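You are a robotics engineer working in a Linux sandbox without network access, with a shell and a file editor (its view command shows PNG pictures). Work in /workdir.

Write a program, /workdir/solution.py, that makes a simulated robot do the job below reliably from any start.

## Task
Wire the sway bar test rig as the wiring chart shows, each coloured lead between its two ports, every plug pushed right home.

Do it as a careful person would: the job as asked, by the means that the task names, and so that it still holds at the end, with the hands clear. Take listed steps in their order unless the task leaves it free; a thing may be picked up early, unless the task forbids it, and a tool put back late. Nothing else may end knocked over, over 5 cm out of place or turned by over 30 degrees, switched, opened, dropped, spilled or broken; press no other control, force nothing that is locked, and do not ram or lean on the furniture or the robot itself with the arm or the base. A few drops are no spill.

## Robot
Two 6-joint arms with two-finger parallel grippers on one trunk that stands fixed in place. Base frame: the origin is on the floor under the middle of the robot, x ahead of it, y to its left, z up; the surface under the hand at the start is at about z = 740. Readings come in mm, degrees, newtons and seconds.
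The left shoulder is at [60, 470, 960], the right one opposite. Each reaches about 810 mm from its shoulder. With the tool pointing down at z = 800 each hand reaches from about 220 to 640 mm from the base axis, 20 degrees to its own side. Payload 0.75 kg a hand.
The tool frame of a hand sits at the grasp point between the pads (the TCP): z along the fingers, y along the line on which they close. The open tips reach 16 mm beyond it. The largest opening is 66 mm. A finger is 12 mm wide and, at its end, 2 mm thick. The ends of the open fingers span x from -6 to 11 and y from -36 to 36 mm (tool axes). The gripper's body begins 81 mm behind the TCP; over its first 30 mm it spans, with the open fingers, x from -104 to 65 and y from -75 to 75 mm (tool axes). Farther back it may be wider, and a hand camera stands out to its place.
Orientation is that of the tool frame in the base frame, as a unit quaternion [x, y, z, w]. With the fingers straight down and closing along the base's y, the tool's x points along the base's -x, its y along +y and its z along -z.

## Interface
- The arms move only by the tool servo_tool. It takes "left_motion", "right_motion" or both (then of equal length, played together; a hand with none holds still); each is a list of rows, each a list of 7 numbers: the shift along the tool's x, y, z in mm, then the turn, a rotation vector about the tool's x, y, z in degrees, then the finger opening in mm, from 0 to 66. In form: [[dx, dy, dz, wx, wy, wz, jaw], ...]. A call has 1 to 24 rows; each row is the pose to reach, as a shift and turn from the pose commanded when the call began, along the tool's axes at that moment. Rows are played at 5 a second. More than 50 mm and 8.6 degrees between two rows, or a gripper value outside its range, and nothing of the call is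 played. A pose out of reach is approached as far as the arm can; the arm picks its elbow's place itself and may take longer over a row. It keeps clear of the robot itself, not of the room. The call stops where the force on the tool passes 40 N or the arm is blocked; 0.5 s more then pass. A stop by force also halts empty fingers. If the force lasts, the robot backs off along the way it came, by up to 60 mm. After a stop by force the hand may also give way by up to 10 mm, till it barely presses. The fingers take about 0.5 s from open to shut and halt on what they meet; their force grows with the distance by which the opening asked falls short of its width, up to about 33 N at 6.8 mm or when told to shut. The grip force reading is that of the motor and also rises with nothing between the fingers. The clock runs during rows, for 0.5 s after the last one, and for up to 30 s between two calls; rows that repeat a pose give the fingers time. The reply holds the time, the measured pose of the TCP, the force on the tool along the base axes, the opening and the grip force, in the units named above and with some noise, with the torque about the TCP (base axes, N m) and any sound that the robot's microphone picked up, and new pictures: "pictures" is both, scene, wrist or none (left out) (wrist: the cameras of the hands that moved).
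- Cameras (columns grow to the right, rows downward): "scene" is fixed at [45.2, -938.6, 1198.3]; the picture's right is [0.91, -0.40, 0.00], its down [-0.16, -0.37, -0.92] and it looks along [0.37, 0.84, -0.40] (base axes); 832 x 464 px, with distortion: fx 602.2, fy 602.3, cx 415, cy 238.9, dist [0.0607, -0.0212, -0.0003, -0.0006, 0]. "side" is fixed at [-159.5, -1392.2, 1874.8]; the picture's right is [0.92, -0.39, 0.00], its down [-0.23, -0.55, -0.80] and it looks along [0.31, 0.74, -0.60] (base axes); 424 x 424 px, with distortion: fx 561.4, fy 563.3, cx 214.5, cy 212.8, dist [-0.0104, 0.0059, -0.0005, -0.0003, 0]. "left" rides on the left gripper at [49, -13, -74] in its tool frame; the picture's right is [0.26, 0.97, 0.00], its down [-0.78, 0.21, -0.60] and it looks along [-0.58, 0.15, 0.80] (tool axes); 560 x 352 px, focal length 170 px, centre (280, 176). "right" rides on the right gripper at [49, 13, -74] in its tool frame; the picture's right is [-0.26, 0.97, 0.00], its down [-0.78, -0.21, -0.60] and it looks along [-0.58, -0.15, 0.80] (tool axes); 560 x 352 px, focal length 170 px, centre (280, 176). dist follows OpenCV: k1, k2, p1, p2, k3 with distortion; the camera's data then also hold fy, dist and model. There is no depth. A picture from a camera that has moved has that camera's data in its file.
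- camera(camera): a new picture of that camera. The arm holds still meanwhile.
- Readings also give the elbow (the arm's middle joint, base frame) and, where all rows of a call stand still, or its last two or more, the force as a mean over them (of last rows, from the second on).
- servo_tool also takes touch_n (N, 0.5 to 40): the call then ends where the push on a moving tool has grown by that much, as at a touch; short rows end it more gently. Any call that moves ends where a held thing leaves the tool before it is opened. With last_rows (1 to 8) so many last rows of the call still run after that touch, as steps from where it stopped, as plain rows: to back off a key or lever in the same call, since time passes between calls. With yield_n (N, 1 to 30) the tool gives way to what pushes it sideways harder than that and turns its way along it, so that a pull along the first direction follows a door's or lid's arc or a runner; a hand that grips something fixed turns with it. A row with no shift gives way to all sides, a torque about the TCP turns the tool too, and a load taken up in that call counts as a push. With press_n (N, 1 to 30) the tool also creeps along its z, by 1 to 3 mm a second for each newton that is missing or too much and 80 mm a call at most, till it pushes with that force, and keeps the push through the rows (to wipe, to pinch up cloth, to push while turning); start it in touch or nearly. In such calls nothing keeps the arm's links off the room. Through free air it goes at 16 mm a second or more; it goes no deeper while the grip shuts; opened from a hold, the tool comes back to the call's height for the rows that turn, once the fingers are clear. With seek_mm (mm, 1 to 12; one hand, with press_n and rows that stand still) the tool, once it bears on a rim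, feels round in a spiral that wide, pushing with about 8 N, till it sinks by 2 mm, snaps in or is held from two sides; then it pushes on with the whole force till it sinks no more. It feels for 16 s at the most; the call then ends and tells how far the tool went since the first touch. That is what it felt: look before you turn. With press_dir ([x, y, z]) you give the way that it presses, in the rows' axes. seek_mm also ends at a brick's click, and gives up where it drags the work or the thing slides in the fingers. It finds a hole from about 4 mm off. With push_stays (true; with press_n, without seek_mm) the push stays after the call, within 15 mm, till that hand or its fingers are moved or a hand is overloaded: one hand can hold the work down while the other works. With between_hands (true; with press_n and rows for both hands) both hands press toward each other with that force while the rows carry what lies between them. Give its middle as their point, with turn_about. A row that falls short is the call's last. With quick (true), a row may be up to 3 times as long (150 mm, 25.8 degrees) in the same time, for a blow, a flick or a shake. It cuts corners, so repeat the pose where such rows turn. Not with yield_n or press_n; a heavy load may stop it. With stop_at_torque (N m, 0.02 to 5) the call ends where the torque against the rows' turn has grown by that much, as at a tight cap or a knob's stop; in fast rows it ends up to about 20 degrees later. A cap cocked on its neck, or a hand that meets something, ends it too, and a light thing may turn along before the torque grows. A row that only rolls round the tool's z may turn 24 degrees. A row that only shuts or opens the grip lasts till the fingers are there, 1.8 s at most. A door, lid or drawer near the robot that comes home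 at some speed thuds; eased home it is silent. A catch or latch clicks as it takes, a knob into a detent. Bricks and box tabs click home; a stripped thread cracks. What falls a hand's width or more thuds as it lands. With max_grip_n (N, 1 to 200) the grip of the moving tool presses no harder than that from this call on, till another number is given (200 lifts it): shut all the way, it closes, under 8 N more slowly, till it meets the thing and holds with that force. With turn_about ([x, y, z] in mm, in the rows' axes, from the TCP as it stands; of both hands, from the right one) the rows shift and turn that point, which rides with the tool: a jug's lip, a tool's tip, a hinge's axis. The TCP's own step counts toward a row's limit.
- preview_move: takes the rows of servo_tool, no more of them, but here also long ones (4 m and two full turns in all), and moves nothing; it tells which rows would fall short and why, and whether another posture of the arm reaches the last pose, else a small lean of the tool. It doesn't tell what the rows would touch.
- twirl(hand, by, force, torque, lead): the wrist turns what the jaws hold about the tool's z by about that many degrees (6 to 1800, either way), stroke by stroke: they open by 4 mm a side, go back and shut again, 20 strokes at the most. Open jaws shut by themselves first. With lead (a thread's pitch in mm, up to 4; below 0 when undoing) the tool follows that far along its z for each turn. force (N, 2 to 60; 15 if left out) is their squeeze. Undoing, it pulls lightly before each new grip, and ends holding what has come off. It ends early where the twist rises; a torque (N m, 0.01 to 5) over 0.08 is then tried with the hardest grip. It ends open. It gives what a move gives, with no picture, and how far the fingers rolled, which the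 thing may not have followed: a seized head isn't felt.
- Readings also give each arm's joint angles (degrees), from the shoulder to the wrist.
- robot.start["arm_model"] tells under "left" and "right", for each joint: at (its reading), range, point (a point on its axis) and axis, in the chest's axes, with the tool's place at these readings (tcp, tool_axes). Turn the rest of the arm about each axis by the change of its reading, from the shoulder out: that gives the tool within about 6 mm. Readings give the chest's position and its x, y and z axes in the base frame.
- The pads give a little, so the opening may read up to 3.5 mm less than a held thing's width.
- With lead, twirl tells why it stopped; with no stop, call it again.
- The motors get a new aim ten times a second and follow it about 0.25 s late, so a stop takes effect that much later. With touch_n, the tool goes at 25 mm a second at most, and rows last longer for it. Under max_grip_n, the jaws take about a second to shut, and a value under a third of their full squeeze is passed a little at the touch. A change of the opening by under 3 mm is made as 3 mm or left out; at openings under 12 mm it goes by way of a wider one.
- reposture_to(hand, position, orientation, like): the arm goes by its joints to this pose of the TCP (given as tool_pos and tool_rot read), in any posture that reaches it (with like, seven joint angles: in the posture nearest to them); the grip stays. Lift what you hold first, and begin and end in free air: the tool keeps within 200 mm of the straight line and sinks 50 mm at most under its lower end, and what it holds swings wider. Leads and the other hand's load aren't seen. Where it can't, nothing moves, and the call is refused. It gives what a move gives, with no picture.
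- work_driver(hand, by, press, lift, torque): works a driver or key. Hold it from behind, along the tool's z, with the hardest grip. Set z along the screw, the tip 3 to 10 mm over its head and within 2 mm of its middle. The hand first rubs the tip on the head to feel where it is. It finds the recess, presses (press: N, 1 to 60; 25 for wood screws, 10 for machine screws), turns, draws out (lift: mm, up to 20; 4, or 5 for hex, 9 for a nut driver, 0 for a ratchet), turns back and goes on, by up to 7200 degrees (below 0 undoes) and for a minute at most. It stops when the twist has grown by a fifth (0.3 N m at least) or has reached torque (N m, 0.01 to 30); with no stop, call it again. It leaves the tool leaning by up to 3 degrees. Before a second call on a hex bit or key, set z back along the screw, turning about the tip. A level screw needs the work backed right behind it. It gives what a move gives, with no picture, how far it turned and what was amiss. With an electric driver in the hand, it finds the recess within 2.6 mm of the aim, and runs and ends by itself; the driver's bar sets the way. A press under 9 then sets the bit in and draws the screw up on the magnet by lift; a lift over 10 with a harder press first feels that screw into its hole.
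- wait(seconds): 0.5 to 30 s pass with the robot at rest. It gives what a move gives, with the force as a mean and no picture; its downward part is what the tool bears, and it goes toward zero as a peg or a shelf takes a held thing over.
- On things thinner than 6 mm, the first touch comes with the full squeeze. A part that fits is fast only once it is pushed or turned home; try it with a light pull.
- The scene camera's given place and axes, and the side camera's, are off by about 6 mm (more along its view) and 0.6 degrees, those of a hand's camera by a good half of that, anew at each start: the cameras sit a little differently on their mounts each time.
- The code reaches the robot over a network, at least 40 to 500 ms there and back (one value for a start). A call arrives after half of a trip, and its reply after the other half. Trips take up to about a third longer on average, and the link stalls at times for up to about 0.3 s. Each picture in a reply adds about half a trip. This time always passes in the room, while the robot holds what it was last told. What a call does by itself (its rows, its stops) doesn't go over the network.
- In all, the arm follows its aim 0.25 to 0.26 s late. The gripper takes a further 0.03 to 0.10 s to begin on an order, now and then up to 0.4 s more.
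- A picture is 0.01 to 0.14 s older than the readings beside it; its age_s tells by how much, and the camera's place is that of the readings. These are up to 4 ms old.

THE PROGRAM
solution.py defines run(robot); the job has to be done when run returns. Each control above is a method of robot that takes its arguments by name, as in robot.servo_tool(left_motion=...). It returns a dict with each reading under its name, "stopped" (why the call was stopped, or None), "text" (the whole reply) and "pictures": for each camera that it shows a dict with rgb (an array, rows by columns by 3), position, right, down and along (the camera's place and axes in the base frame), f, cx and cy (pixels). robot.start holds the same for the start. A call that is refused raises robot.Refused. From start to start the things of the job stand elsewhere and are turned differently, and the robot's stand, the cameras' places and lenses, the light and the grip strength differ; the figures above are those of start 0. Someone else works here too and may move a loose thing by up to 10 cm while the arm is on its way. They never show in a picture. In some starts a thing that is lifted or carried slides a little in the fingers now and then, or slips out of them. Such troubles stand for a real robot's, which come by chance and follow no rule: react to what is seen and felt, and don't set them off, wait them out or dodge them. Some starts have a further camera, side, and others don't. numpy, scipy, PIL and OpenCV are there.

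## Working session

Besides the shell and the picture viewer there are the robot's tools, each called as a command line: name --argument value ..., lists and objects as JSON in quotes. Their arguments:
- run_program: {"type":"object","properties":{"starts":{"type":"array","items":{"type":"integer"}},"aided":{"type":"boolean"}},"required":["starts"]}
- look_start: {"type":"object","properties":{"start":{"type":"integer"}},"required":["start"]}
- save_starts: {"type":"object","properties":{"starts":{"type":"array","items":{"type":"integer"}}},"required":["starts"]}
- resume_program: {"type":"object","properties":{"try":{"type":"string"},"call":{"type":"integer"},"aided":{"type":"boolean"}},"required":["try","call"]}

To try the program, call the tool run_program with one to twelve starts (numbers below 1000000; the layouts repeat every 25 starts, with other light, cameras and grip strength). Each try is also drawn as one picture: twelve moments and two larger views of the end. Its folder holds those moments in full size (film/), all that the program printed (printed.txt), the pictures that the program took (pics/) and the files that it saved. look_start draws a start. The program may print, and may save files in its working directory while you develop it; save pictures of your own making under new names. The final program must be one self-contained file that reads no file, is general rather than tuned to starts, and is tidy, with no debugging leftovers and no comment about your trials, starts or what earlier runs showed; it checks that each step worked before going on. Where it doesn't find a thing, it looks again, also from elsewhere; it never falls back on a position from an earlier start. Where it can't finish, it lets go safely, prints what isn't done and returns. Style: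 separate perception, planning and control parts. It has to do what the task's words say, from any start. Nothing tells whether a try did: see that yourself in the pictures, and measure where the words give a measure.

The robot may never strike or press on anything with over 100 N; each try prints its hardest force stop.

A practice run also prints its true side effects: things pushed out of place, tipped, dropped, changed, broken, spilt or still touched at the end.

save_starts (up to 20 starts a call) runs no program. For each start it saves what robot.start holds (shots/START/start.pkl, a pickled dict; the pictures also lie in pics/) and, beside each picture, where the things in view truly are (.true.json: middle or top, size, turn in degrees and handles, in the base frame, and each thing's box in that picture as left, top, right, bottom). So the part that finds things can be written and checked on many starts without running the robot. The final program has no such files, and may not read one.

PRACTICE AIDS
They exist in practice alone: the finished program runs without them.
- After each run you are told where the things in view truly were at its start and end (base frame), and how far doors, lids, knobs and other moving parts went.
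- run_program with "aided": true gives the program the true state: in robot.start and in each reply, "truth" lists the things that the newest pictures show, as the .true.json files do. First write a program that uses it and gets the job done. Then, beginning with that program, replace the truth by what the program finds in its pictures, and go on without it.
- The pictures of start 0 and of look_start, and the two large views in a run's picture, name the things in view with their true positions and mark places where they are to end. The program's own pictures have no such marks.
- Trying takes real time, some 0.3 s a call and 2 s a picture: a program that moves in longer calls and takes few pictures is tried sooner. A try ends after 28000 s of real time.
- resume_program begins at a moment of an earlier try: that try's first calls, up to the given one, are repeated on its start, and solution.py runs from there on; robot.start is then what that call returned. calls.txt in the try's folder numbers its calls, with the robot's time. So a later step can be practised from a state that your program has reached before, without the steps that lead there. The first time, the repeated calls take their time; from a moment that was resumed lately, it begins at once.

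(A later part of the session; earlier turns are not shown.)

run_program --starts '[64,67,68,71,73,87,88,90,91,94,95,122]'

```text
start 64: the program ran to its end; ended at 1433 s after 842 calls; force stops 0; side effects: none; picture: runs/036_start64/film.png
truly, at the start (base frame, mm): red test lead middle [320.0, 54.0, 743.0]; red plug middle [450.0, 84.0, 747.0], turned -89.0 degrees; red plug middle [450.0, 29.0, 747.0], turned -90.0 degrees; yellow test lead middle [322.0, 223.0, 743.0]; yellow plug middle [452.0, 194.0, 747.0], turned -114.0 degrees; yellow plug middle [428.0, 143.0, 747.0], turned -114.0 degrees; black test lead middle [343.0, -151.0, 743.0]; black plug middle [475.0, -157.0, 747.0], turned -105.0 degrees; black plug middle [461.0, -211.0, 747.0], turned -105.0 degrees; white test lead middle [322.0, -18.0, 744.0]; white plug middle [448.0, -45.0, 747.0], turned -115.0 degrees; white plug middle [434.0, -92.0, 747.0], turned -118.0 degrees; blue test lead middle [273.0, -410.0, 743.0]; blue plug middle [404.0, -386.0, 747.0], turned -91.0 degrees; blue plug middle [402.0, -442.0, 747.0], turned -91.0 degrees; green test lead middle [358.0, -307.0, 743.0]
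truly, at the end (base frame, mm): red test lead middle [439.0, 77.0, 766.0]; red plug middle [528.0, 200.0, 776.0], turned -89.0 degrees; red plug middle [528.0, 75.0, 776.0], turned -90.0 degrees; yellow test lead middle [430.0, 19.0, 761.0]; yellow plug middle [528.0, 155.0, 776.0], turned -90.0 degrees; yellow plug middle [528.0, -140.0, 776.0], turned -91.0 degrees; black test lead middle [406.0, -97.0, 755.0]; black plug middle [528.0, -15.0, 776.0], turned -90.0 degrees; black plug middle [528.0, -185.0, 776.0], turned -90.0 degrees; white test lead middle [419.0, -100.0, 756.0]; white plug middle [528.0, 30.0, 776.0], turned -90.0 degrees; white plug middle [528.0, -230.0, 776.0], turned -91.0 degrees; blue test lead middle [402.0, -340.0, 757.0]; blue plug middle [528.0, -275.0, 776.0], turned -90.0 degrees; blue plug middle [528.0, -400.0, 776.0], turned -90.0 degrees; green test lead middle [426.0, -207.0, 760.0]
Looking again, since the fingers came down on something.
All six leads are wired as the chart shows, and all twelve plugs have snapped home.
calls 843 clock 1432.6 real 1726 setbacks 1

start 67: the program ran to its end; ended at 1637 s after 919 calls; force stops 2, the hardest at 43 N; side effects: none; picture: runs/036_start67/film.png
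truly, at the start (base frame, mm): red test lead middle [314.0, 104.0, 743.0]; red plug middle [446.0, 122.0, 747.0], turned -94.0 degrees; red plug middle [442.0, 87.0, 747.0], turned -87.0 degrees; yellow test lead middle [301.0, 146.0, 745.0]; yellow plug middle [400.0, 235.0, 747.0], turned -59.0 degrees; yellow plug middle [418.0, 201.0, 747.0], turned -51.0 degrees; black test lead middle [357.0, -137.0, 743.0]; black plug middle [488.0, -115.0, 747.0], turned -93.0 degrees; black plug middle [485.0, -171.0, 747.0], turned -93.0 degrees; white test lead middle [345.0, 20.0, 743.0]; white plug middle [478.0, 8.0, 747.0], turned -108.0 degrees; white plug middle [459.0, -43.0, 747.0], turned -111.0 degrees; blue test lead middle [270.0, -355.0, 743.0]; blue plug middle [401.0, -360.0, 747.0], turned -99.0 degrees; blue plug middle [390.0, -414.0, 747.0], turned -107.0 degrees; green test lead middle [307.0, -270.0, 743.0]
truly, at the end (base frame, mm): red test lead middle [402.0, 147.0, 757.0]; red plug middle [528.0, 200.0, 776.0], turned -90.0 degrees; red plug middle [528.0, 75.0, 776.0], turned -90.0 degrees; yellow test lead middle [462.0, 6.0, 769.0]; yellow plug middle [528.0, -139.0, 776.0], turned -91.0 degrees; yellow plug middle [528.0, 155.0, 776.0], turned -89.0 degrees; black test lead middle [406.0, -101.0, 754.0]; black plug middle [528.0, -15.0, 776.0], turned -90.0 degrees; black plug middle [528.0, -185.0, 776.0], turned -90.0 degrees; white test lead middle [418.0, -101.0, 758.0]; white plug middle [528.0, 30.0, 776.0], turned -90.0 degrees; white plug middle [528.0, -230.0, 776.0], turned -90.0 degrees; blue test lead middle [402.0, -339.0, 758.0]; blue plug middle [528.0, -275.0, 776.0], turned -90.0 degrees; blue plug middle [528.0, -400.0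, 776.0], turned -90.0 degrees; green test lead middle [446.0, -203.0, 766.0]
Looking again, since the plug is held back by its cord.
Looking again, since the green plug does not show from close by.
Looking again, since the plug would not go home.
All six leads are wired as the chart shows, and all twelve plugs have snapped home.
calls 920 clock 1637.0 real 2029 setbacks 3

start 68: the program ran to its end; ended at 1072 s after 563 calls; force stops 0; side effects: none; picture: runs/036_start68/film.png
truly, at the start (base frame, mm): red test lead middle [345.0, 57.0, 744.0]; red plug middle [456.0, 119.0, 747.0], turned -71.0 degrees; red plug middle [481.0, 71.0, 747.0], turned -80.0 degrees; yellow test lead middle [389.0, 269.0, 743.0]; yellow plug middle [522.0, 259.0, 747.0], turned -107.0 degrees; yellow plug middle [505.0, 205.0, 747.0], turned -107.0 degrees; black test lead middle [342.0, -111.0, 743.0]; black plug middle [475.0, -112.0, 747.0], turned -103.0 degrees; black plug middle [463.0, -167.0, 747.0], turned -103.0 degrees; white test lead middle [346.0, 5.0, 744.0]; white plug middle [489.0, -14.0, 747.0], turned -105.0 degrees; white plug middle [446.0, -60.0, 747.0], turned -102.0 degrees; blue test lead middle [355.0, -372.0, 743.0]; blue plug middle [485.0, -398.0, 747.0], turned -113.0 degrees; blue plug middle [463.0, -449.0, 747.0], turned -113.0 degrees; green test lead middle [285.0, -228.0, 743.0]
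truly, at the end (base frame, mm): red test lead middle [415.0, 99.0, 758.0]; red plug middle [528.0, 200.0, 776.0], turned -90.0 degrees; red plug middle [528.0, 75.0, 776.0], turned -89.0 degrees; yellow test lead middle [425.0, 7.0, 761.0]; yellow plug middle [528.0, 155.0, 776.0], turned -90.0 degrees; yellow plug middle [528.0, -140.0, 776.0], turned -90.0 degrees; black test lead middle [406.0, -98.0, 754.0]; black plug middle [528.0, -15.0, 776.0], turned -90.0 degrees; black plug middle [528.0, -185.0, 776.0], turned -90.0 degrees; white test lead middle [423.0, -83.0, 759.0]; white plug middle [528.0, 30.0, 776.0], turned -90.0 degrees; white plug middle [528.0, -230.0, 776.0], turned -91.0 degrees; blue test lead middle [402.0, -335.0, 757.0]; blue plug middle [528.0, -275.0, 776.0], turned -90.0 degrees; blue plug middle [528.0, -400.0, 776.0], turned -90.0 degrees; green test lead middle [427.0, -206.0, 759.0]
Looking again, since the black plug does not show from close by.
All six leads are wired as the chart shows, and all twelve plugs have snapped home.
calls 564 clock 1072.2 real 1267 setbacks 1

start 71: the program ran to its end; ended at 1169 s after 676 calls; force stops 0; side effects: none; picture: runs/036_start71/film.png
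truly, at the start (base frame, mm): red test lead middle [382.0, 1.0, 743.0]; red plug middle [479.0, 92.0, 747.0], turned -59.0 degrees; red plug middle [508.0, 45.0, 747.0], turned -59.0 degrees; yellow test lead middle [345.0, 278.0, 743.0]; yellow plug middle [478.0, 276.0, 747.0], turned -103.0 degrees; yellow plug middle [465.0, 221.0, 747.0], turned -103.0 degrees; black test lead middle [271.0, -80.0, 743.0]; black plug middle [399.0, -113.0, 747.0], turned -116.0 degrees; black plug middle [375.0, -163.0, 747.0], turned -117.0 degrees; white test lead middle [370.0, -165.0, 743.0]; white plug middle [494.0, -120.0, 747.0], turned -82.0 degrees; white plug middle [502.0, -175.0, 747.0], turned -82.0 degrees; blue test lead middle [278.0, -379.0, 743.0]; blue plug middle [408.0, -349.0, 747.0], turned -89.0 degrees; blue plug middle [409.0, -405.0, 747.0], turned -89.0 degrees; green test lead middle [333.0, -275.0, 743.0]
truly, at the end (base frame, mm): red test lead middle [402.0, 136.0, 756.0]; red plug middle [528.0, 200.0, 776.0], turned -90.0 degrees; red plug middle [528.0, 75.0, 776.0], turned -90.0 degrees; yellow test lead middle [425.0, 8.0, 761.0]; yellow plug middle [528.0, 155.0, 776.0], turned -90.0 degrees; yellow plug middle [528.0, -140.0, 776.0], turned -90.0 degrees; black test lead middle [406.0, -101.0, 755.0]; black plug middle [528.0, -15.0, 776.0], turned -90.0 degrees; black plug middle [528.0, -185.0, 776.0], turned -90.0 degrees; white test lead middle [419.0, -100.0, 756.0]; white plug middle [528.0, 30.0, 776.0], turned -89.0 degrees; white plug middle [528.0, -230.0, 776.0], turned -90.0 degrees; blue test lead middle [402.0, -341.0, 757.0]; blue plug middle [528.0, -275.0, 776.0], turned -90.0 degrees; blue plug middle [528.0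, -400.0, 776.0], turned -90.0 degrees; green test lead middle [426.0, -210.0, 759.0]
Looking again, since the fingers came down on something.
All six leads are wired as the chart shows, and all twelve plugs have snapped home.
calls 677 clock 1169.1 real 1394 setbacks 1

start 73: the program ran to its end; ended at 982 s after 541 calls; force stops 0; side effects: none; picture: runs/036_start73/film.png
truly, at the start (base frame, mm): red test lead middle [341.0, 115.0, 743.0]; red plug middle [471.0, 88.0, 747.0], turned -114.0 degrees; red plug middle [448.0, 37.0, 747.0], turned -114.0 degrees; yellow test lead middle [318.0, 226.0, 743.0]; yellow plug middle [448.0, 251.0, 747.0], turned -91.0 degrees; yellow plug middle [447.0, 195.0, 747.0], turned -91.0 degrees; black test lead middle [361.0, -138.0, 743.0]; black plug middle [494.0, -136.0, 747.0], turned -101.0 degrees; black plug middle [483.0, -191.0, 747.0], turned -101.0 degrees; white test lead middle [295.0, -1.0, 743.0]; white plug middle [426.0, -20.0, 747.0], turned -111.0 degrees; white plug middle [406.0, -73.0, 747.0], turned -111.0 degrees; blue test lead middle [354.0, -383.0, 743.0]; blue plug middle [481.0, -421.0, 747.0], turned -118.0 degrees; blue plug middle [454.0, -470.0, 747.0], turned -119.0 degrees; green test lead middle [310.0, -319.0, 744.0]
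truly, at the end (base frame, mm): red test lead middle [402.0, 139.0, 756.0]; red plug middle [528.0, 200.0, 776.0], turned -90.0 degrees; red plug middle [528.0, 75.0, 776.0], turned -90.0 degrees; yellow test lead middle [425.0, 8.0, 761.0]; yellow plug middle [528.0, 155.0, 776.0], turned -90.0 degrees; yellow plug middle [528.0, -140.0, 776.0], turned -90.0 degrees; black test lead middle [406.0, -102.0, 754.0]; black plug middle [528.0, -15.0, 776.0], turned -89.0 degrees; black plug middle [528.0, -185.0, 776.0], turned -90.0 degrees; white test lead middle [418.0, -100.0, 758.0]; white plug middle [528.0, 30.0, 776.0], turned -90.0 degrees; white plug middle [528.0, -230.0, 776.0], turned -90.0 degrees; blue test lead middle [402.0, -334.0, 757.0]; blue plug middle [528.0, -275.0, 776.0], turned -90.0 degrees; blue plug middle [528.0, -400.0, 776.0], turned -91.0 degrees; green test lead middle [426.0, -207.0, 760.0]
All six leads are wired as the chart shows, and all twelve plugs have snapped home.
calls 542 clock 982.0 real 1151 setbacks 0

start 87: the program ran to its end; ended at 1496 s after 889 calls; force stops 1, the hardest at 43 N; side effects: none; picture: runs/036_start87/film.png
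truly, at the start (base frame, mm): red test lead middle [293.0, 101.0, 743.0]; red plug middle [426.0, 126.0, 747.0], turned -89.0 degrees; red plug middle [419.0, 73.0, 747.0], turned -96.0 degrees; yellow test lead middle [354.0, 192.0, 743.0]; yellow plug middle [473.0, 253.0, 747.0], turned -74.0 degrees; yellow plug middle [487.0, 199.0, 747.0], turned -73.0 degrees; black test lead middle [287.0, -107.0, 743.0]; black plug middle [414.0, -146.0, 747.0], turned -119.0 degrees; black plug middle [386.0, -194.0, 747.0], turned -111.0 degrees; white test lead middle [340.0, -2.0, 743.0]; white plug middle [468.0, 32.0, 747.0], turned -87.0 degrees; white plug middle [471.0, -24.0, 747.0], turned -87.0 degrees; blue test lead middle [310.0, -461.0, 743.0]; blue plug middle [416.0, -382.0, 747.0], turned -65.0 degrees; blue plug middle [439.0, -433.0, 747.0], turned -65.0 degrees; green test lead middle [371.0, -132.0, 744.0]
truly, at the end (base frame, mm): red test lead middle [401.0, 140.0, 757.0]; red plug middle [528.0, 200.0, 776.0], turned -90.0 degrees; red plug middle [528.0, 75.0, 776.0], turned -90.0 degrees; yellow test lead middle [432.0, -6.0, 763.0]; yellow plug middle [528.0, 155.0, 776.0], turned -89.0 degrees; yellow plug middle [528.0, -140.0, 776.0], turned 73.0 degrees; black test lead middle [406.0, -99.0, 756.0]; black plug middle [528.0, -15.0, 776.0], turned -90.0 degrees; black plug middle [528.0, -185.0, 776.0], turned -90.0 degrees; white test lead middle [418.0, -101.0, 756.0]; white plug middle [528.0, 30.0, 776.0], turned -90.0 degrees; white plug middle [528.0, -230.0, 776.0], turned -90.0 degrees; blue test lead middle [402.0, -335.0, 756.0]; blue plug middle [528.0, -275.0, 776.0], turned -90.0 degrees; blue plug middle [528.0, -400.0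, 776.0], turned -90.0 degrees; green test lead middle [426.0, -206.0, 758.0]
Looking again, since there is no plug in the socket.
Looking again, since the plug did not go in.
All six leads are wired as the chart shows, and all twelve plugs have snapped home.
calls 890 clock 1495.8 real 1844 setbacks 2

start 88: the program ran to its end; ended at 1086 s after 613 calls; force stops 0; side effects: none; picture: runs/036_start88/film.png
truly, at the start (base frame, mm): red test lead middle [334.0, 66.0, 743.0]; red plug middle [455.0, 101.0, 747.0], turned -75.0 degrees; red plug middle [469.0, 47.0, 747.0], turned -75.0 degrees; yellow test lead middle [366.0, 277.0, 743.0]; yellow plug middle [498.0, 286.0, 747.0], turned -98.0 degrees; yellow plug middle [490.0, 230.0, 747.0], turned -98.0 degrees; black test lead middle [291.0, -142.0, 743.0]; black plug middle [423.0, -126.0, 747.0], turned -95.0 degrees; black plug middle [417.0, -182.0, 747.0], turned -95.0 degrees; white test lead middle [278.0, -33.0, 743.0]; white plug middle [396.0, 28.0, 747.0], turned -75.0 degrees; white plug middle [411.0, -26.0, 747.0], turned -75.0 degrees; blue test lead middle [310.0, -468.0, 743.0]; blue plug middle [428.0, -407.0, 747.0], turned -75.0 degrees; blue plug middle [442.0, -462.0, 747.0], turned -75.0 degrees; green test lead middle [272.0, -305.0, 743.0]
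truly, at the end (base frame, mm): red test lead middle [414.0, 105.0, 757.0]; red plug middle [528.0, 200.0, 776.0], turned -89.0 degrees; red plug middle [528.0, 75.0, 776.0], turned -90.0 degrees; yellow test lead middle [427.0, 18.0, 759.0]; yellow plug middle [528.0, 155.0, 776.0], turned -90.0 degrees; yellow plug middle [528.0, -140.0, 776.0], turned -91.0 degrees; black test lead middle [406.0, -100.0, 754.0]; black plug middle [528.0, -15.0, 776.0], turned -90.0 degrees; black plug middle [528.0, -185.0, 776.0], turned -90.0 degrees; white test lead middle [450.0, -108.0, 769.0]; white plug middle [528.0, 30.0, 776.0], turned -90.0 degrees; white plug middle [528.0, -230.0, 776.0], turned -90.0 degrees; blue test lead middle [402.0, -334.0, 757.0]; blue plug middle [528.0, -275.0, 776.0], turned -90.0 degrees; blue plug middle [528.0, -400.0, 776.0], turned -90.0 degrees; green test lead middle [427.0, -208.0, 759.0]
All six leads are wired as the chart shows, and all twelve plugs have snapped home.
calls 614 clock 1086.2 real 1438 setbacks 0

start 90: the program ran to its end; ended at 1219 s after 718 calls; force stops 0; side effects: none; picture: runs/036_start90/film.png
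truly, at the start (base frame, mm): red test lead middle [378.0, 107.0, 748.0]; red plug middle [507.0, 84.0, 747.0], turned -112.0 degrees; red plug middle [486.0, 32.0, 747.0], turned -112.0 degrees; yellow test lead middle [280.0, 124.0, 743.0]; yellow plug middle [412.0, 130.0, 747.0], turned -100.0 degrees; yellow plug middle [403.0, 74.0, 747.0], turned -100.0 degrees; black test lead middle [379.0, -233.0, 743.0]; black plug middle [478.0, -145.0, 747.0], turned -61.0 degrees; black plug middle [505.0, -194.0, 747.0], turned -61.0 degrees; white test lead middle [346.0, -46.0, 743.0]; white plug middle [478.0, -32.0, 747.0], turned -96.0 degrees; white plug middle [472.0, -88.0, 747.0], turned -96.0 degrees; blue test lead middle [392.0, -523.0, 743.0]; blue plug middle [483.0, -426.0, 747.0], turned -55.0 degrees; blue plug middle [515.0, -471.0, 747.0], turned -55.0 degrees; green test lead middle [368.0, -339.0, 743.0]
truly, at the end (base frame, mm): red test lead middle [408.0, 107.0, 761.0]; red plug middle [528.0, 200.0, 776.0], turned -90.0 degrees; red plug middle [528.0, 75.0, 776.0], turned -90.0 degrees; yellow test lead middle [426.0, 8.0, 758.0]; yellow plug middle [528.0, 155.0, 776.0], turned -90.0 degrees; yellow plug middle [528.0, -140.0, 776.0], turned -90.0 degrees; black test lead middle [406.0, -98.0, 754.0]; black plug middle [528.0, -15.0, 776.0], turned -90.0 degrees; black plug middle [528.0, -185.0, 776.0], turned -90.0 degrees; white test lead middle [419.0, -101.0, 758.0]; white plug middle [528.0, 30.0, 776.0], turned -90.0 degrees; white plug middle [528.0, -230.0, 776.0], turned -90.0 degrees; blue test lead middle [402.0, -335.0, 757.0]; blue plug middle [528.0, -275.0, 776.0], turned -90.0 degrees; blue plug middle [528.0, -400.0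, 776.0], turned -90.0 degrees; green test lead middle [426.0, -207.0, 760.0]
All six leads are wired as the chart shows, and all twelve plugs have snapped home.
calls 719 clock 1218.9 real 1467 setbacks 0

start 91: the program ran to its end; ended at 1369 s after 762 calls; force stops 0; side effects: none; picture: runs/036_start91/film.png
truly, at the start (base frame, mm): red test lead middle [371.0, 106.0, 744.0]; red plug middle [506.0, 117.0, 747.0], turned -95.0 degrees; red plug middle [494.0, 63.0, 747.0], turned -99.0 degrees; yellow test lead middle [359.0, 155.0, 744.0]; yellow plug middle [449.0, 227.0, 747.0], turned -78.0 degrees; yellow plug middle [503.0, 188.0, 747.0], turned -68.0 degrees; black test lead middle [304.0, -173.0, 743.0]; black plug middle [435.0, -147.0, 747.0], turned -92.0 degrees; black plug middle [433.0, -203.0, 747.0], turned -92.0 degrees; white test lead middle [305.0, -78.0, 743.0]; white plug middle [408.0, 5.0, 747.0], turned -63.0 degrees; white plug middle [434.0, -45.0, 747.0], turned -62.0 degrees; blue test lead middle [386.0, -325.0, 744.0]; blue plug middle [513.0, -367.0, 747.0], turned -122.0 degrees; blue plug middle [484.0, -415.0, 747.0], turned -118.0 degrees; green test lead middle [345.0, -303.0, 744.0]
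truly, at the end (base frame, mm): red test lead middle [432.0, 79.0, 757.0]; red plug middle [528.0, 200.0, 776.0], turned -89.0 degrees; red plug middle [528.0, 75.0, 776.0], turned -90.0 degrees; yellow test lead middle [430.0, 15.0, 759.0]; yellow plug middle [528.0, 155.0, 776.0], turned -90.0 degrees; yellow plug middle [528.0, -140.0, 776.0], turned -90.0 degrees; black test lead middle [406.0, -99.0, 753.0]; black plug middle [528.0, -15.0, 776.0], turned -90.0 degrees; black plug middle [528.0, -185.0, 776.0], turned -90.0 degrees; white test lead middle [448.0, -104.0, 766.0]; white plug middle [528.0, 30.0, 776.0], turned -90.0 degrees; white plug middle [528.0, -230.0, 776.0], turned -90.0 degrees; blue test lead middle [421.0, -349.0, 756.0]; blue plug middle [528.0, -400.0, 776.0], turned -90.0 degrees; blue plug middle [528.0, -275.0, 776.0], turned -90.0 degrees; green test lead middle [427.0, -207.0, 757.0]
Looking again, since the blue cord was not gripped alone.
Looking again, since the blue cord was not gripped alone.
Looking again, since the blue cord was not gripped alone.
All six leads are wired as the chart shows, and all twelve plugs have snapped home.
calls 763 clock 1369.2 real 1800 setbacks 3

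start 94: the program ran to its end; ended at 1346 s after 762 calls; force stops 0; side effects: none; picture: runs/036_start94/film.png
truly, at the start (base frame, mm): red test lead middle [312.0, 32.0, 743.0]; red plug middle [422.0, 106.0, 747.0], turned -68.0 degrees; red plug middle [443.0, 54.0, 747.0], turned -68.0 degrees; yellow test lead middle [334.0, 217.0, 743.0]; yellow plug middle [466.0, 228.0, 747.0], turned -97.0 degrees; yellow plug middle [459.0, 172.0, 747.0], turned -97.0 degrees; black test lead middle [315.0, -161.0, 743.0]; black plug middle [448.0, -143.0, 747.0], turned -95.0 degrees; black plug middle [441.0, -199.0, 747.0], turned -95.0 degrees; white test lead middle [350.0, -115.0, 744.0]; white plug middle [454.0, -35.0, 747.0], turned -67.0 degrees; white plug middle [482.0, -85.0, 747.0], turned -65.0 degrees; blue test lead middle [287.0, -460.0, 743.0]; blue plug middle [389.0, -376.0, 747.0], turned -63.0 degrees; blue plug middle [415.0, -426.0, 747.0], turned -63.0 degrees; green test lead middle [343.0, -317.0, 743.0]
truly, at the end (base frame, mm): red test lead middle [418.0, 92.0, 760.0]; red plug middle [528.0, 200.0, 776.0], turned -90.0 degrees; red plug middle [528.0, 75.0, 776.0], turned -90.0 degrees; yellow test lead middle [428.0, 16.0, 759.0]; yellow plug middle [528.0, 155.0, 776.0], turned -90.0 degrees; yellow plug middle [528.0, -140.0, 776.0], turned -90.0 degrees; black test lead middle [426.0, -123.0, 756.0]; black plug middle [528.0, -15.0, 776.0], turned -89.0 degrees; black plug middle [528.0, -185.0, 776.0], turned -90.0 degrees; white test lead middle [458.0, -77.0, 765.0]; white plug middle [528.0, 30.0, 776.0], turned -91.0 degrees; white plug middle [528.0, -230.0, 776.0], turned -90.0 degrees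; blue test lead middle [402.0, -340.0, 757.0]; blue plug middle [528.0, -275.0, 776.0], turned -90.0 degrees; blue plug middle [528.0, -400.0, 776.0], turned -90.0 degrees; green test lead middle [427.0, -206.0, 759.0]
All six leads are wired as the chart shows, and all twelve plugs have snapped home.
calls 763 clock 1346.3 real 1732 setbacks 0

start 95: the program ran to its end; ended at 1320 s after 736 calls; force stops 0; side effects: none; picture: runs/036_start95/film.png
truly, at the start (base frame, mm): red test lead middle [311.0, 70.0, 745.0]; red plug middle [442.0, 100.0, 747.0], turned -88.0 degrees; red plug middle [433.0, 78.0, 747.0], turned -68.0 degrees; yellow test lead middle [359.0, 158.0, 743.0]; yellow plug middle [449.0, 261.0, 747.0], turned -50.0 degrees; yellow plug middle [475.0, 211.0, 747.0], turned -54.0 degrees; black test lead middle [294.0, -167.0, 744.0]; black plug middle [430.0, -151.0, 747.0], turned -97.0 degrees; black plug middle [416.0, -206.0, 747.0], turned -92.0 degrees; white test lead middle [360.0, 14.0, 743.0]; white plug middle [491.0, 22.0, 747.0], turned -94.0 degrees; white plug middle [485.0, -32.0, 747.0], turned -99.0 degrees; blue test lead middle [379.0, -335.0, 744.0]; blue plug middle [508.0, -369.0, 747.0], turned -117.0 degrees; blue plug middle [482.0, -418.0, 747.0], turned -118.0 degrees; green test lead middle [297.0, -249.0, 744.0]
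truly, at the end (base frame, mm): red test lead middle [401.0, 135.0, 757.0]; red plug middle [528.0, 200.0, 776.0], turned -90.0 degrees; red plug middle [528.0, 75.0, 776.0], turned -90.0 degrees; yellow test lead middle [450.0, 7.0, 767.0]; yellow plug middle [528.0, -140.0, 776.0], turned -91.0 degrees; yellow plug middle [528.0, 155.0, 776.0], turned -89.0 degrees; black test lead middle [407.0, -110.0, 755.0]; black plug middle [528.0, -15.0, 776.0], turned -90.0 degrees; black plug middle [528.0, -185.0, 776.0], turned -90.0 degrees; white test lead middle [418.0, -97.0, 758.0]; white plug middle [528.0, 30.0, 776.0], turned -90.0 degrees; white plug middle [528.0, -230.0, 776.0], turned -90.0 degrees; blue test lead middle [426.0, -361.0, 756.0]; blue plug middle [528.0, -400.0, 776.0], turned -90.0 degrees; blue plug middle [528.0, -275.0, 776.0], turned -90.0 degrees; green test lead middle [427.0, -207.0, 758.0]
All six leads are wired as the chart shows, and all twelve plugs have snapped home.
calls 737 clock 1319.7 real 1644 setbacks 0

start 122: the program ran to its end; ended at 1190 s after 618 calls; force stops 0; side effects: none; picture: runs/036_start122/film.png
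truly, at the start (base frame, mm): red test lead middle [342.0, 299.0, 744.0]; red plug middle [485.0, 301.0, 747.0], turned -96.0 degrees; red plug middle [449.0, 238.0, 747.0], turned -97.0 degrees; yellow test lead middle [339.0, 331.0, 745.0]; yellow plug middle [455.0, 403.0, 747.0], turned -68.0 degrees; yellow plug middle [465.0, 351.0, 747.0], turned -65.0 degrees; black test lead middle [382.0, 16.0, 743.0]; black plug middle [491.0, 90.0, 747.0], turned -68.0 degrees; black plug middle [512.0, 38.0, 747.0], turned -68.0 degrees; white test lead middle [309.0, 188.0, 743.0]; white plug middle [442.0, 194.0, 747.0], turned -99.0 degrees; white plug middle [432.0, 139.0, 747.0], turned -99.0 degrees; blue test lead middle [292.0, -123.0, 745.0]; blue plug middle [416.0, -170.0, 747.0], turned -125.0 degrees; blue plug middle [386.0, -219.0, 747.0], turned -121.0 degrees; green test lead middle [350.0, -140.0, 743.0]
truly, at the end (base frame, mm): red test lead middle [416.0, 310.0, 757.0]; red plug middle [528.0, 400.0, 776.0], turned -90.0 degrees; red plug middle [528.0, 275.0, 776.0], turned -90.0 degrees; yellow test lead middle [425.0, 212.0, 759.0]; yellow plug middle [528.0, 355.0, 776.0], turned -90.0 degrees; yellow plug middle [528.0, 60.0, 776.0], turned -91.0 degrees; black test lead middle [406.0, 104.0, 754.0]; black plug middle [528.0, 185.0, 776.0], turned -90.0 degrees; black plug middle [528.0, 15.0, 776.0], turned -90.0 degrees; white test lead middle [419.0, 99.0, 757.0]; white plug middle [528.0, 230.0, 776.0], turned -90.0 degrees; white plug middle [528.0, -30.0, 776.0], turned -91.0 degrees; blue test lead middle [402.0, -140.0, 757.0]; blue plug middle [528.0, -75.0, 776.0], turned -90.0 degrees; blue plug middle [528.0, -200.0, 776.0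], turned -90.0 degrees; green test lead middle [427.0, -7.0, 759.0]
All six leads are wired as the chart shows, and all twelve plugs have snapped home.
calls 619 clock 1189.8 real 1450 setbacks 0
```

```bash
cd /workdir; cp -r src dev/src_v10; grep -l HOOKED runs/036_*/dbg.txt; dev/b3.sh 036_start67 036_start87 | cut -c1-360 | grep -v "T p1[0-9]:[0-9,-]*S s[0-9]*:[0-9]*?\?$"
```

```text
== 036_start67
68 survey [(red, [438, 129], -3, 0.97), (yellow, [409, 208], 38, 0.93), (yellow, [390, 241], 32, 0.92), (red, 
70 l yellow [409.6 207.5] LAYOUT left 0.06 h39 mv-1.9 t0.94 al-4. c0.00 g12.7 spot [314.7 217.5 746.8] 0.00
107 survey [(green, [436, -282], 6, 0.99), (green, [432, -226], 10, 0.99), (blue, [401, -355], -8, 0.99), (blu
177 r green [ 432.6 -226.4] LAYOUT right 0.02 h9 mv-1.4 t0.95 al-4. c0.00 g12.7 spot [ 354.7 -266.4 746.8] 0.00
259 r black [ 481.5 -164.3] 7 0.56 h-2 mv-1.5 t0.88 al-4. c0.00 g12.7 T p20:21,0,-2S s7:17
329 l yellow [319.9 212.7] 1 1.15 h30 mv-2.2 t0.67 al-10. c0.25 g13.3 T p8:-7,-3,-5 T TROUBLE the plug is held back by its cord [-14. -4.7 -4. ] SETBACK the plug is held back by its cord SNAG [475.6 156.9 783.9] 20 STOP43 N RESET [ -4. 8.1 -13.3] s1:8 STICKS 1
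382 PRESS 1 Seat(F, F, T, 8.1) off l [ -1.3 14.3 -14. ] RESET [ 4.2 2.5 -4.4] g13.0 p14:20,1,-0S s1:15
403 l yellow [509.3 136.1] DRAW 4.09 cord [407.7 176.8 754.5] [-125.2 44.8 -0. ] cord aside 0.00 1.00 g2.5 s0:15 s1:15 s2:14
426 l yellow [401.7 172. ] DRAW 4.31 cord [350.6 206.6 754.5] [-74.1 41.6 -0. ] cord aside -1.00 0.98 g2.2 s0:16 s1:14 s2:15
449 l yellow [387.2 188.3] DRAW 4.13 cord [315. 217.4 753.3] [-29.3 98.8 -0. ] cord aside -1.00 0.99 g2.2 s0:15 s1:15 s2:15
472 l yellow [386.8 306.8] LAYOUT right 2.56 h15 mv-2.3 t0.94 al-4. c0.00 g13.0 spot [334.7 -20. 746.8] -45.00
493 l yellow [328.8 3.1] LAYOUT right 2.79 h-103 mv1.1 t0.94 al-4. c0.00 g12.7 spot [324.7 -50. 746.8] -45.00
515 l yellow [314.5 16.3] LAYOUT right 2.73 h-110 mv0.5 t0.94 al-4. c0.00 g13.0 spot [324.7 -40. 746.8] -45.00
536 l yellow [317.4 -14. ] LAYOUT right 2.64 h-103 mv0.7 t0.94 al-4. c0.00 g13.0 spot [334.7 -50. 746.8] -45.00
593 r blue [ 400.7 -354.7] LAYOUT right 0.05 h-10 mv-0.3 t0.95 al-4. c0.02 g13.0 spot [ 344.7 -364.7 750.8] 0.00
616 r green [ 401.4 -279.1] 10 0.82 SETBACK the green plug does not show from close by
655 r green [ 397.7 -291.3] 10 1.71 h-59 mv0.8 t0.96 al2. c1.18 g12.7 T p14:19,0,-0S s10:15 s5:14
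720 r blue [ 433.5 -301.4] 9 0.31 h29 mv-2.1 t0.93 al-4. c0.02 g13.0 T p20:20,0,-2 STOP40 N p22:18,0,-3 TROUBLE the plug did not go in [18.3 0.5 -3.3] p-6:17,0,-2 RESET [-2.6 -3.4 -4.7] s9:12
759 PRESS 9 Seat(F, F, T, 12.2) g13.0 p18:23,0,-3 s9:13
779 PRESS 9 Seat(F, F, T, 13.1) g12.7 p-9:14,0,-3 SETBACK the plug would not go home spot [ 394.7 -390.5 750.8] 0.00
842 PRESS 0 Seat(T, F, T, 15.4) g13.0 p14:18,0,-1 s0:16
859 PRESS 2 Seat(T, F, T, 15.0) g13.0 p14:18,1,-0 s2:15
875 PRESS 11 Seat(T, F, T, 15.3) g13.0 p14:18,0,-1 s11:15 s11:15 s10:15 s9:15 s8:13 s7:17 s6:17 s5:14 s4:16? s3:17? s2:15 s1:16 s0:16
== 036_start87
68 survey [(yellow, [476, 246], 15, 0.96), (yellow, [490, 192], 15, 0.96), (red, [427, 120], 0, 0.93), (red, [
70 l yellow [489.7 191.8] LAYOUT left 0.05 h16 mv-1.5 t0.94 al-4. c0.00 g12.8 spot [338.5 231.8 748.6] 0.00
186 survey [(green, [488, -157], -31, 0.99), (green, [488, -222], -21, 0.97), (blue, [412, -389], 24, 0.97), (
278 r white [470.9 -31.8] LAYOUT right 0.06 h2 mv-1. t0.95 al-4. c0.00 g12.8 spot [388.5 -11.8 748.6] 0.00
298 r black [ 412.2 -153.1] LAYOUT right 0.16 h-30 mv-1.2 t0.91 al-4. c0.02 g12.8 spot [ 348.5 -143.1 748.6] 0.00
318 r black [ 382.5 -198.2] LAYOUT right 1.45 h-20 mv-2.5 t0.89 al-10. c1.21 g13.2 spot [ 338.5 -250. 748.6] 0.00
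440 r white [451.3 -60.6] DRAW 4.06 cord [384.6 -29.6 756.3] [-81.3 52.9 -0. ] cord aside 0.00 0.96 g2.1 s10:15 s5:15 s3:13?
494 r black [ 390.3 -197.9] DRAW 5.56 cord [ 347. -191.7 756.3] [-66.3 9.5 -0. ] cord aside 0.00 0.91 g2.0 s10:16 s8:14 s5:15 s3:15?
592 l yellow [345. 226.6] 1 0.64 h9 mv-4.2 t0.72 al-1. c0.13 g13.0 T p14:21,4,-2 STOP43 N p14:21,4,-4 TROUBLE the plug did not go in [21.4 3.9 -3. ] p-6:12,-8,-2 RESET [-1.7 3.1 -9. ] s1:28? RING SHOWS 1
625 PRESS 1 Seat(F, F, T, None) g0.0 SETBACK there is no plug in the socket
673 l yellow [494.4 159.1] DRAW 4.72 cord [434.9 128.6 756.3] [-71. -56.9 -0. ] cord aside 3.00 0.97 g2.1 s0:15 s1:14 s2:14
696 l yellow [463.5 73.5] DRAW 4.17 cord [363.6 118.6 756.3] [-59.2 119.1 -0. ] cord aside 1.00 0.99 g2.0 s0:15 s1:15 s2:13
719 l yellow [387.9 157.7] DRAW 4.11 cord [340.4 196.8 756.3] [-58.7 61.5 -0. ] cord aside -1.00 0.98 g1.4 s0:15 s1:14 s2:13
742 l yellow [302.7 175.4] LAYOUT right 2.63 h-94 mv0.8 t0.92 al-4. c0.00 g12.9 spot [338.5 -30. 748.6] -45.00
765 r yellow [337.5 -29.3] 6 0.08 h-52 mv1. t0.90 al-4. c0.02 g12.8 T p10:6,-0,-7 T p14:28,-3,3 TROUBLE the plug did not go in [27.3 -2.3 2.9] p-6:15,12,1 SETBACK the plug did not go in spot [418.5 -94.5 748.6] -45.00
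826 r yellow [ 398. -111.1] 6 0.23 h-106 mv-0.6 t0.90 al-4. c0.05 g12.9 T p18:22,-1,-3S s6:17 s11:14 s10:15 s9:15 s8:14 s7:16 s6:17 s5:15 s4:15? s3:14? s2:14 s1:15 s0:14
```

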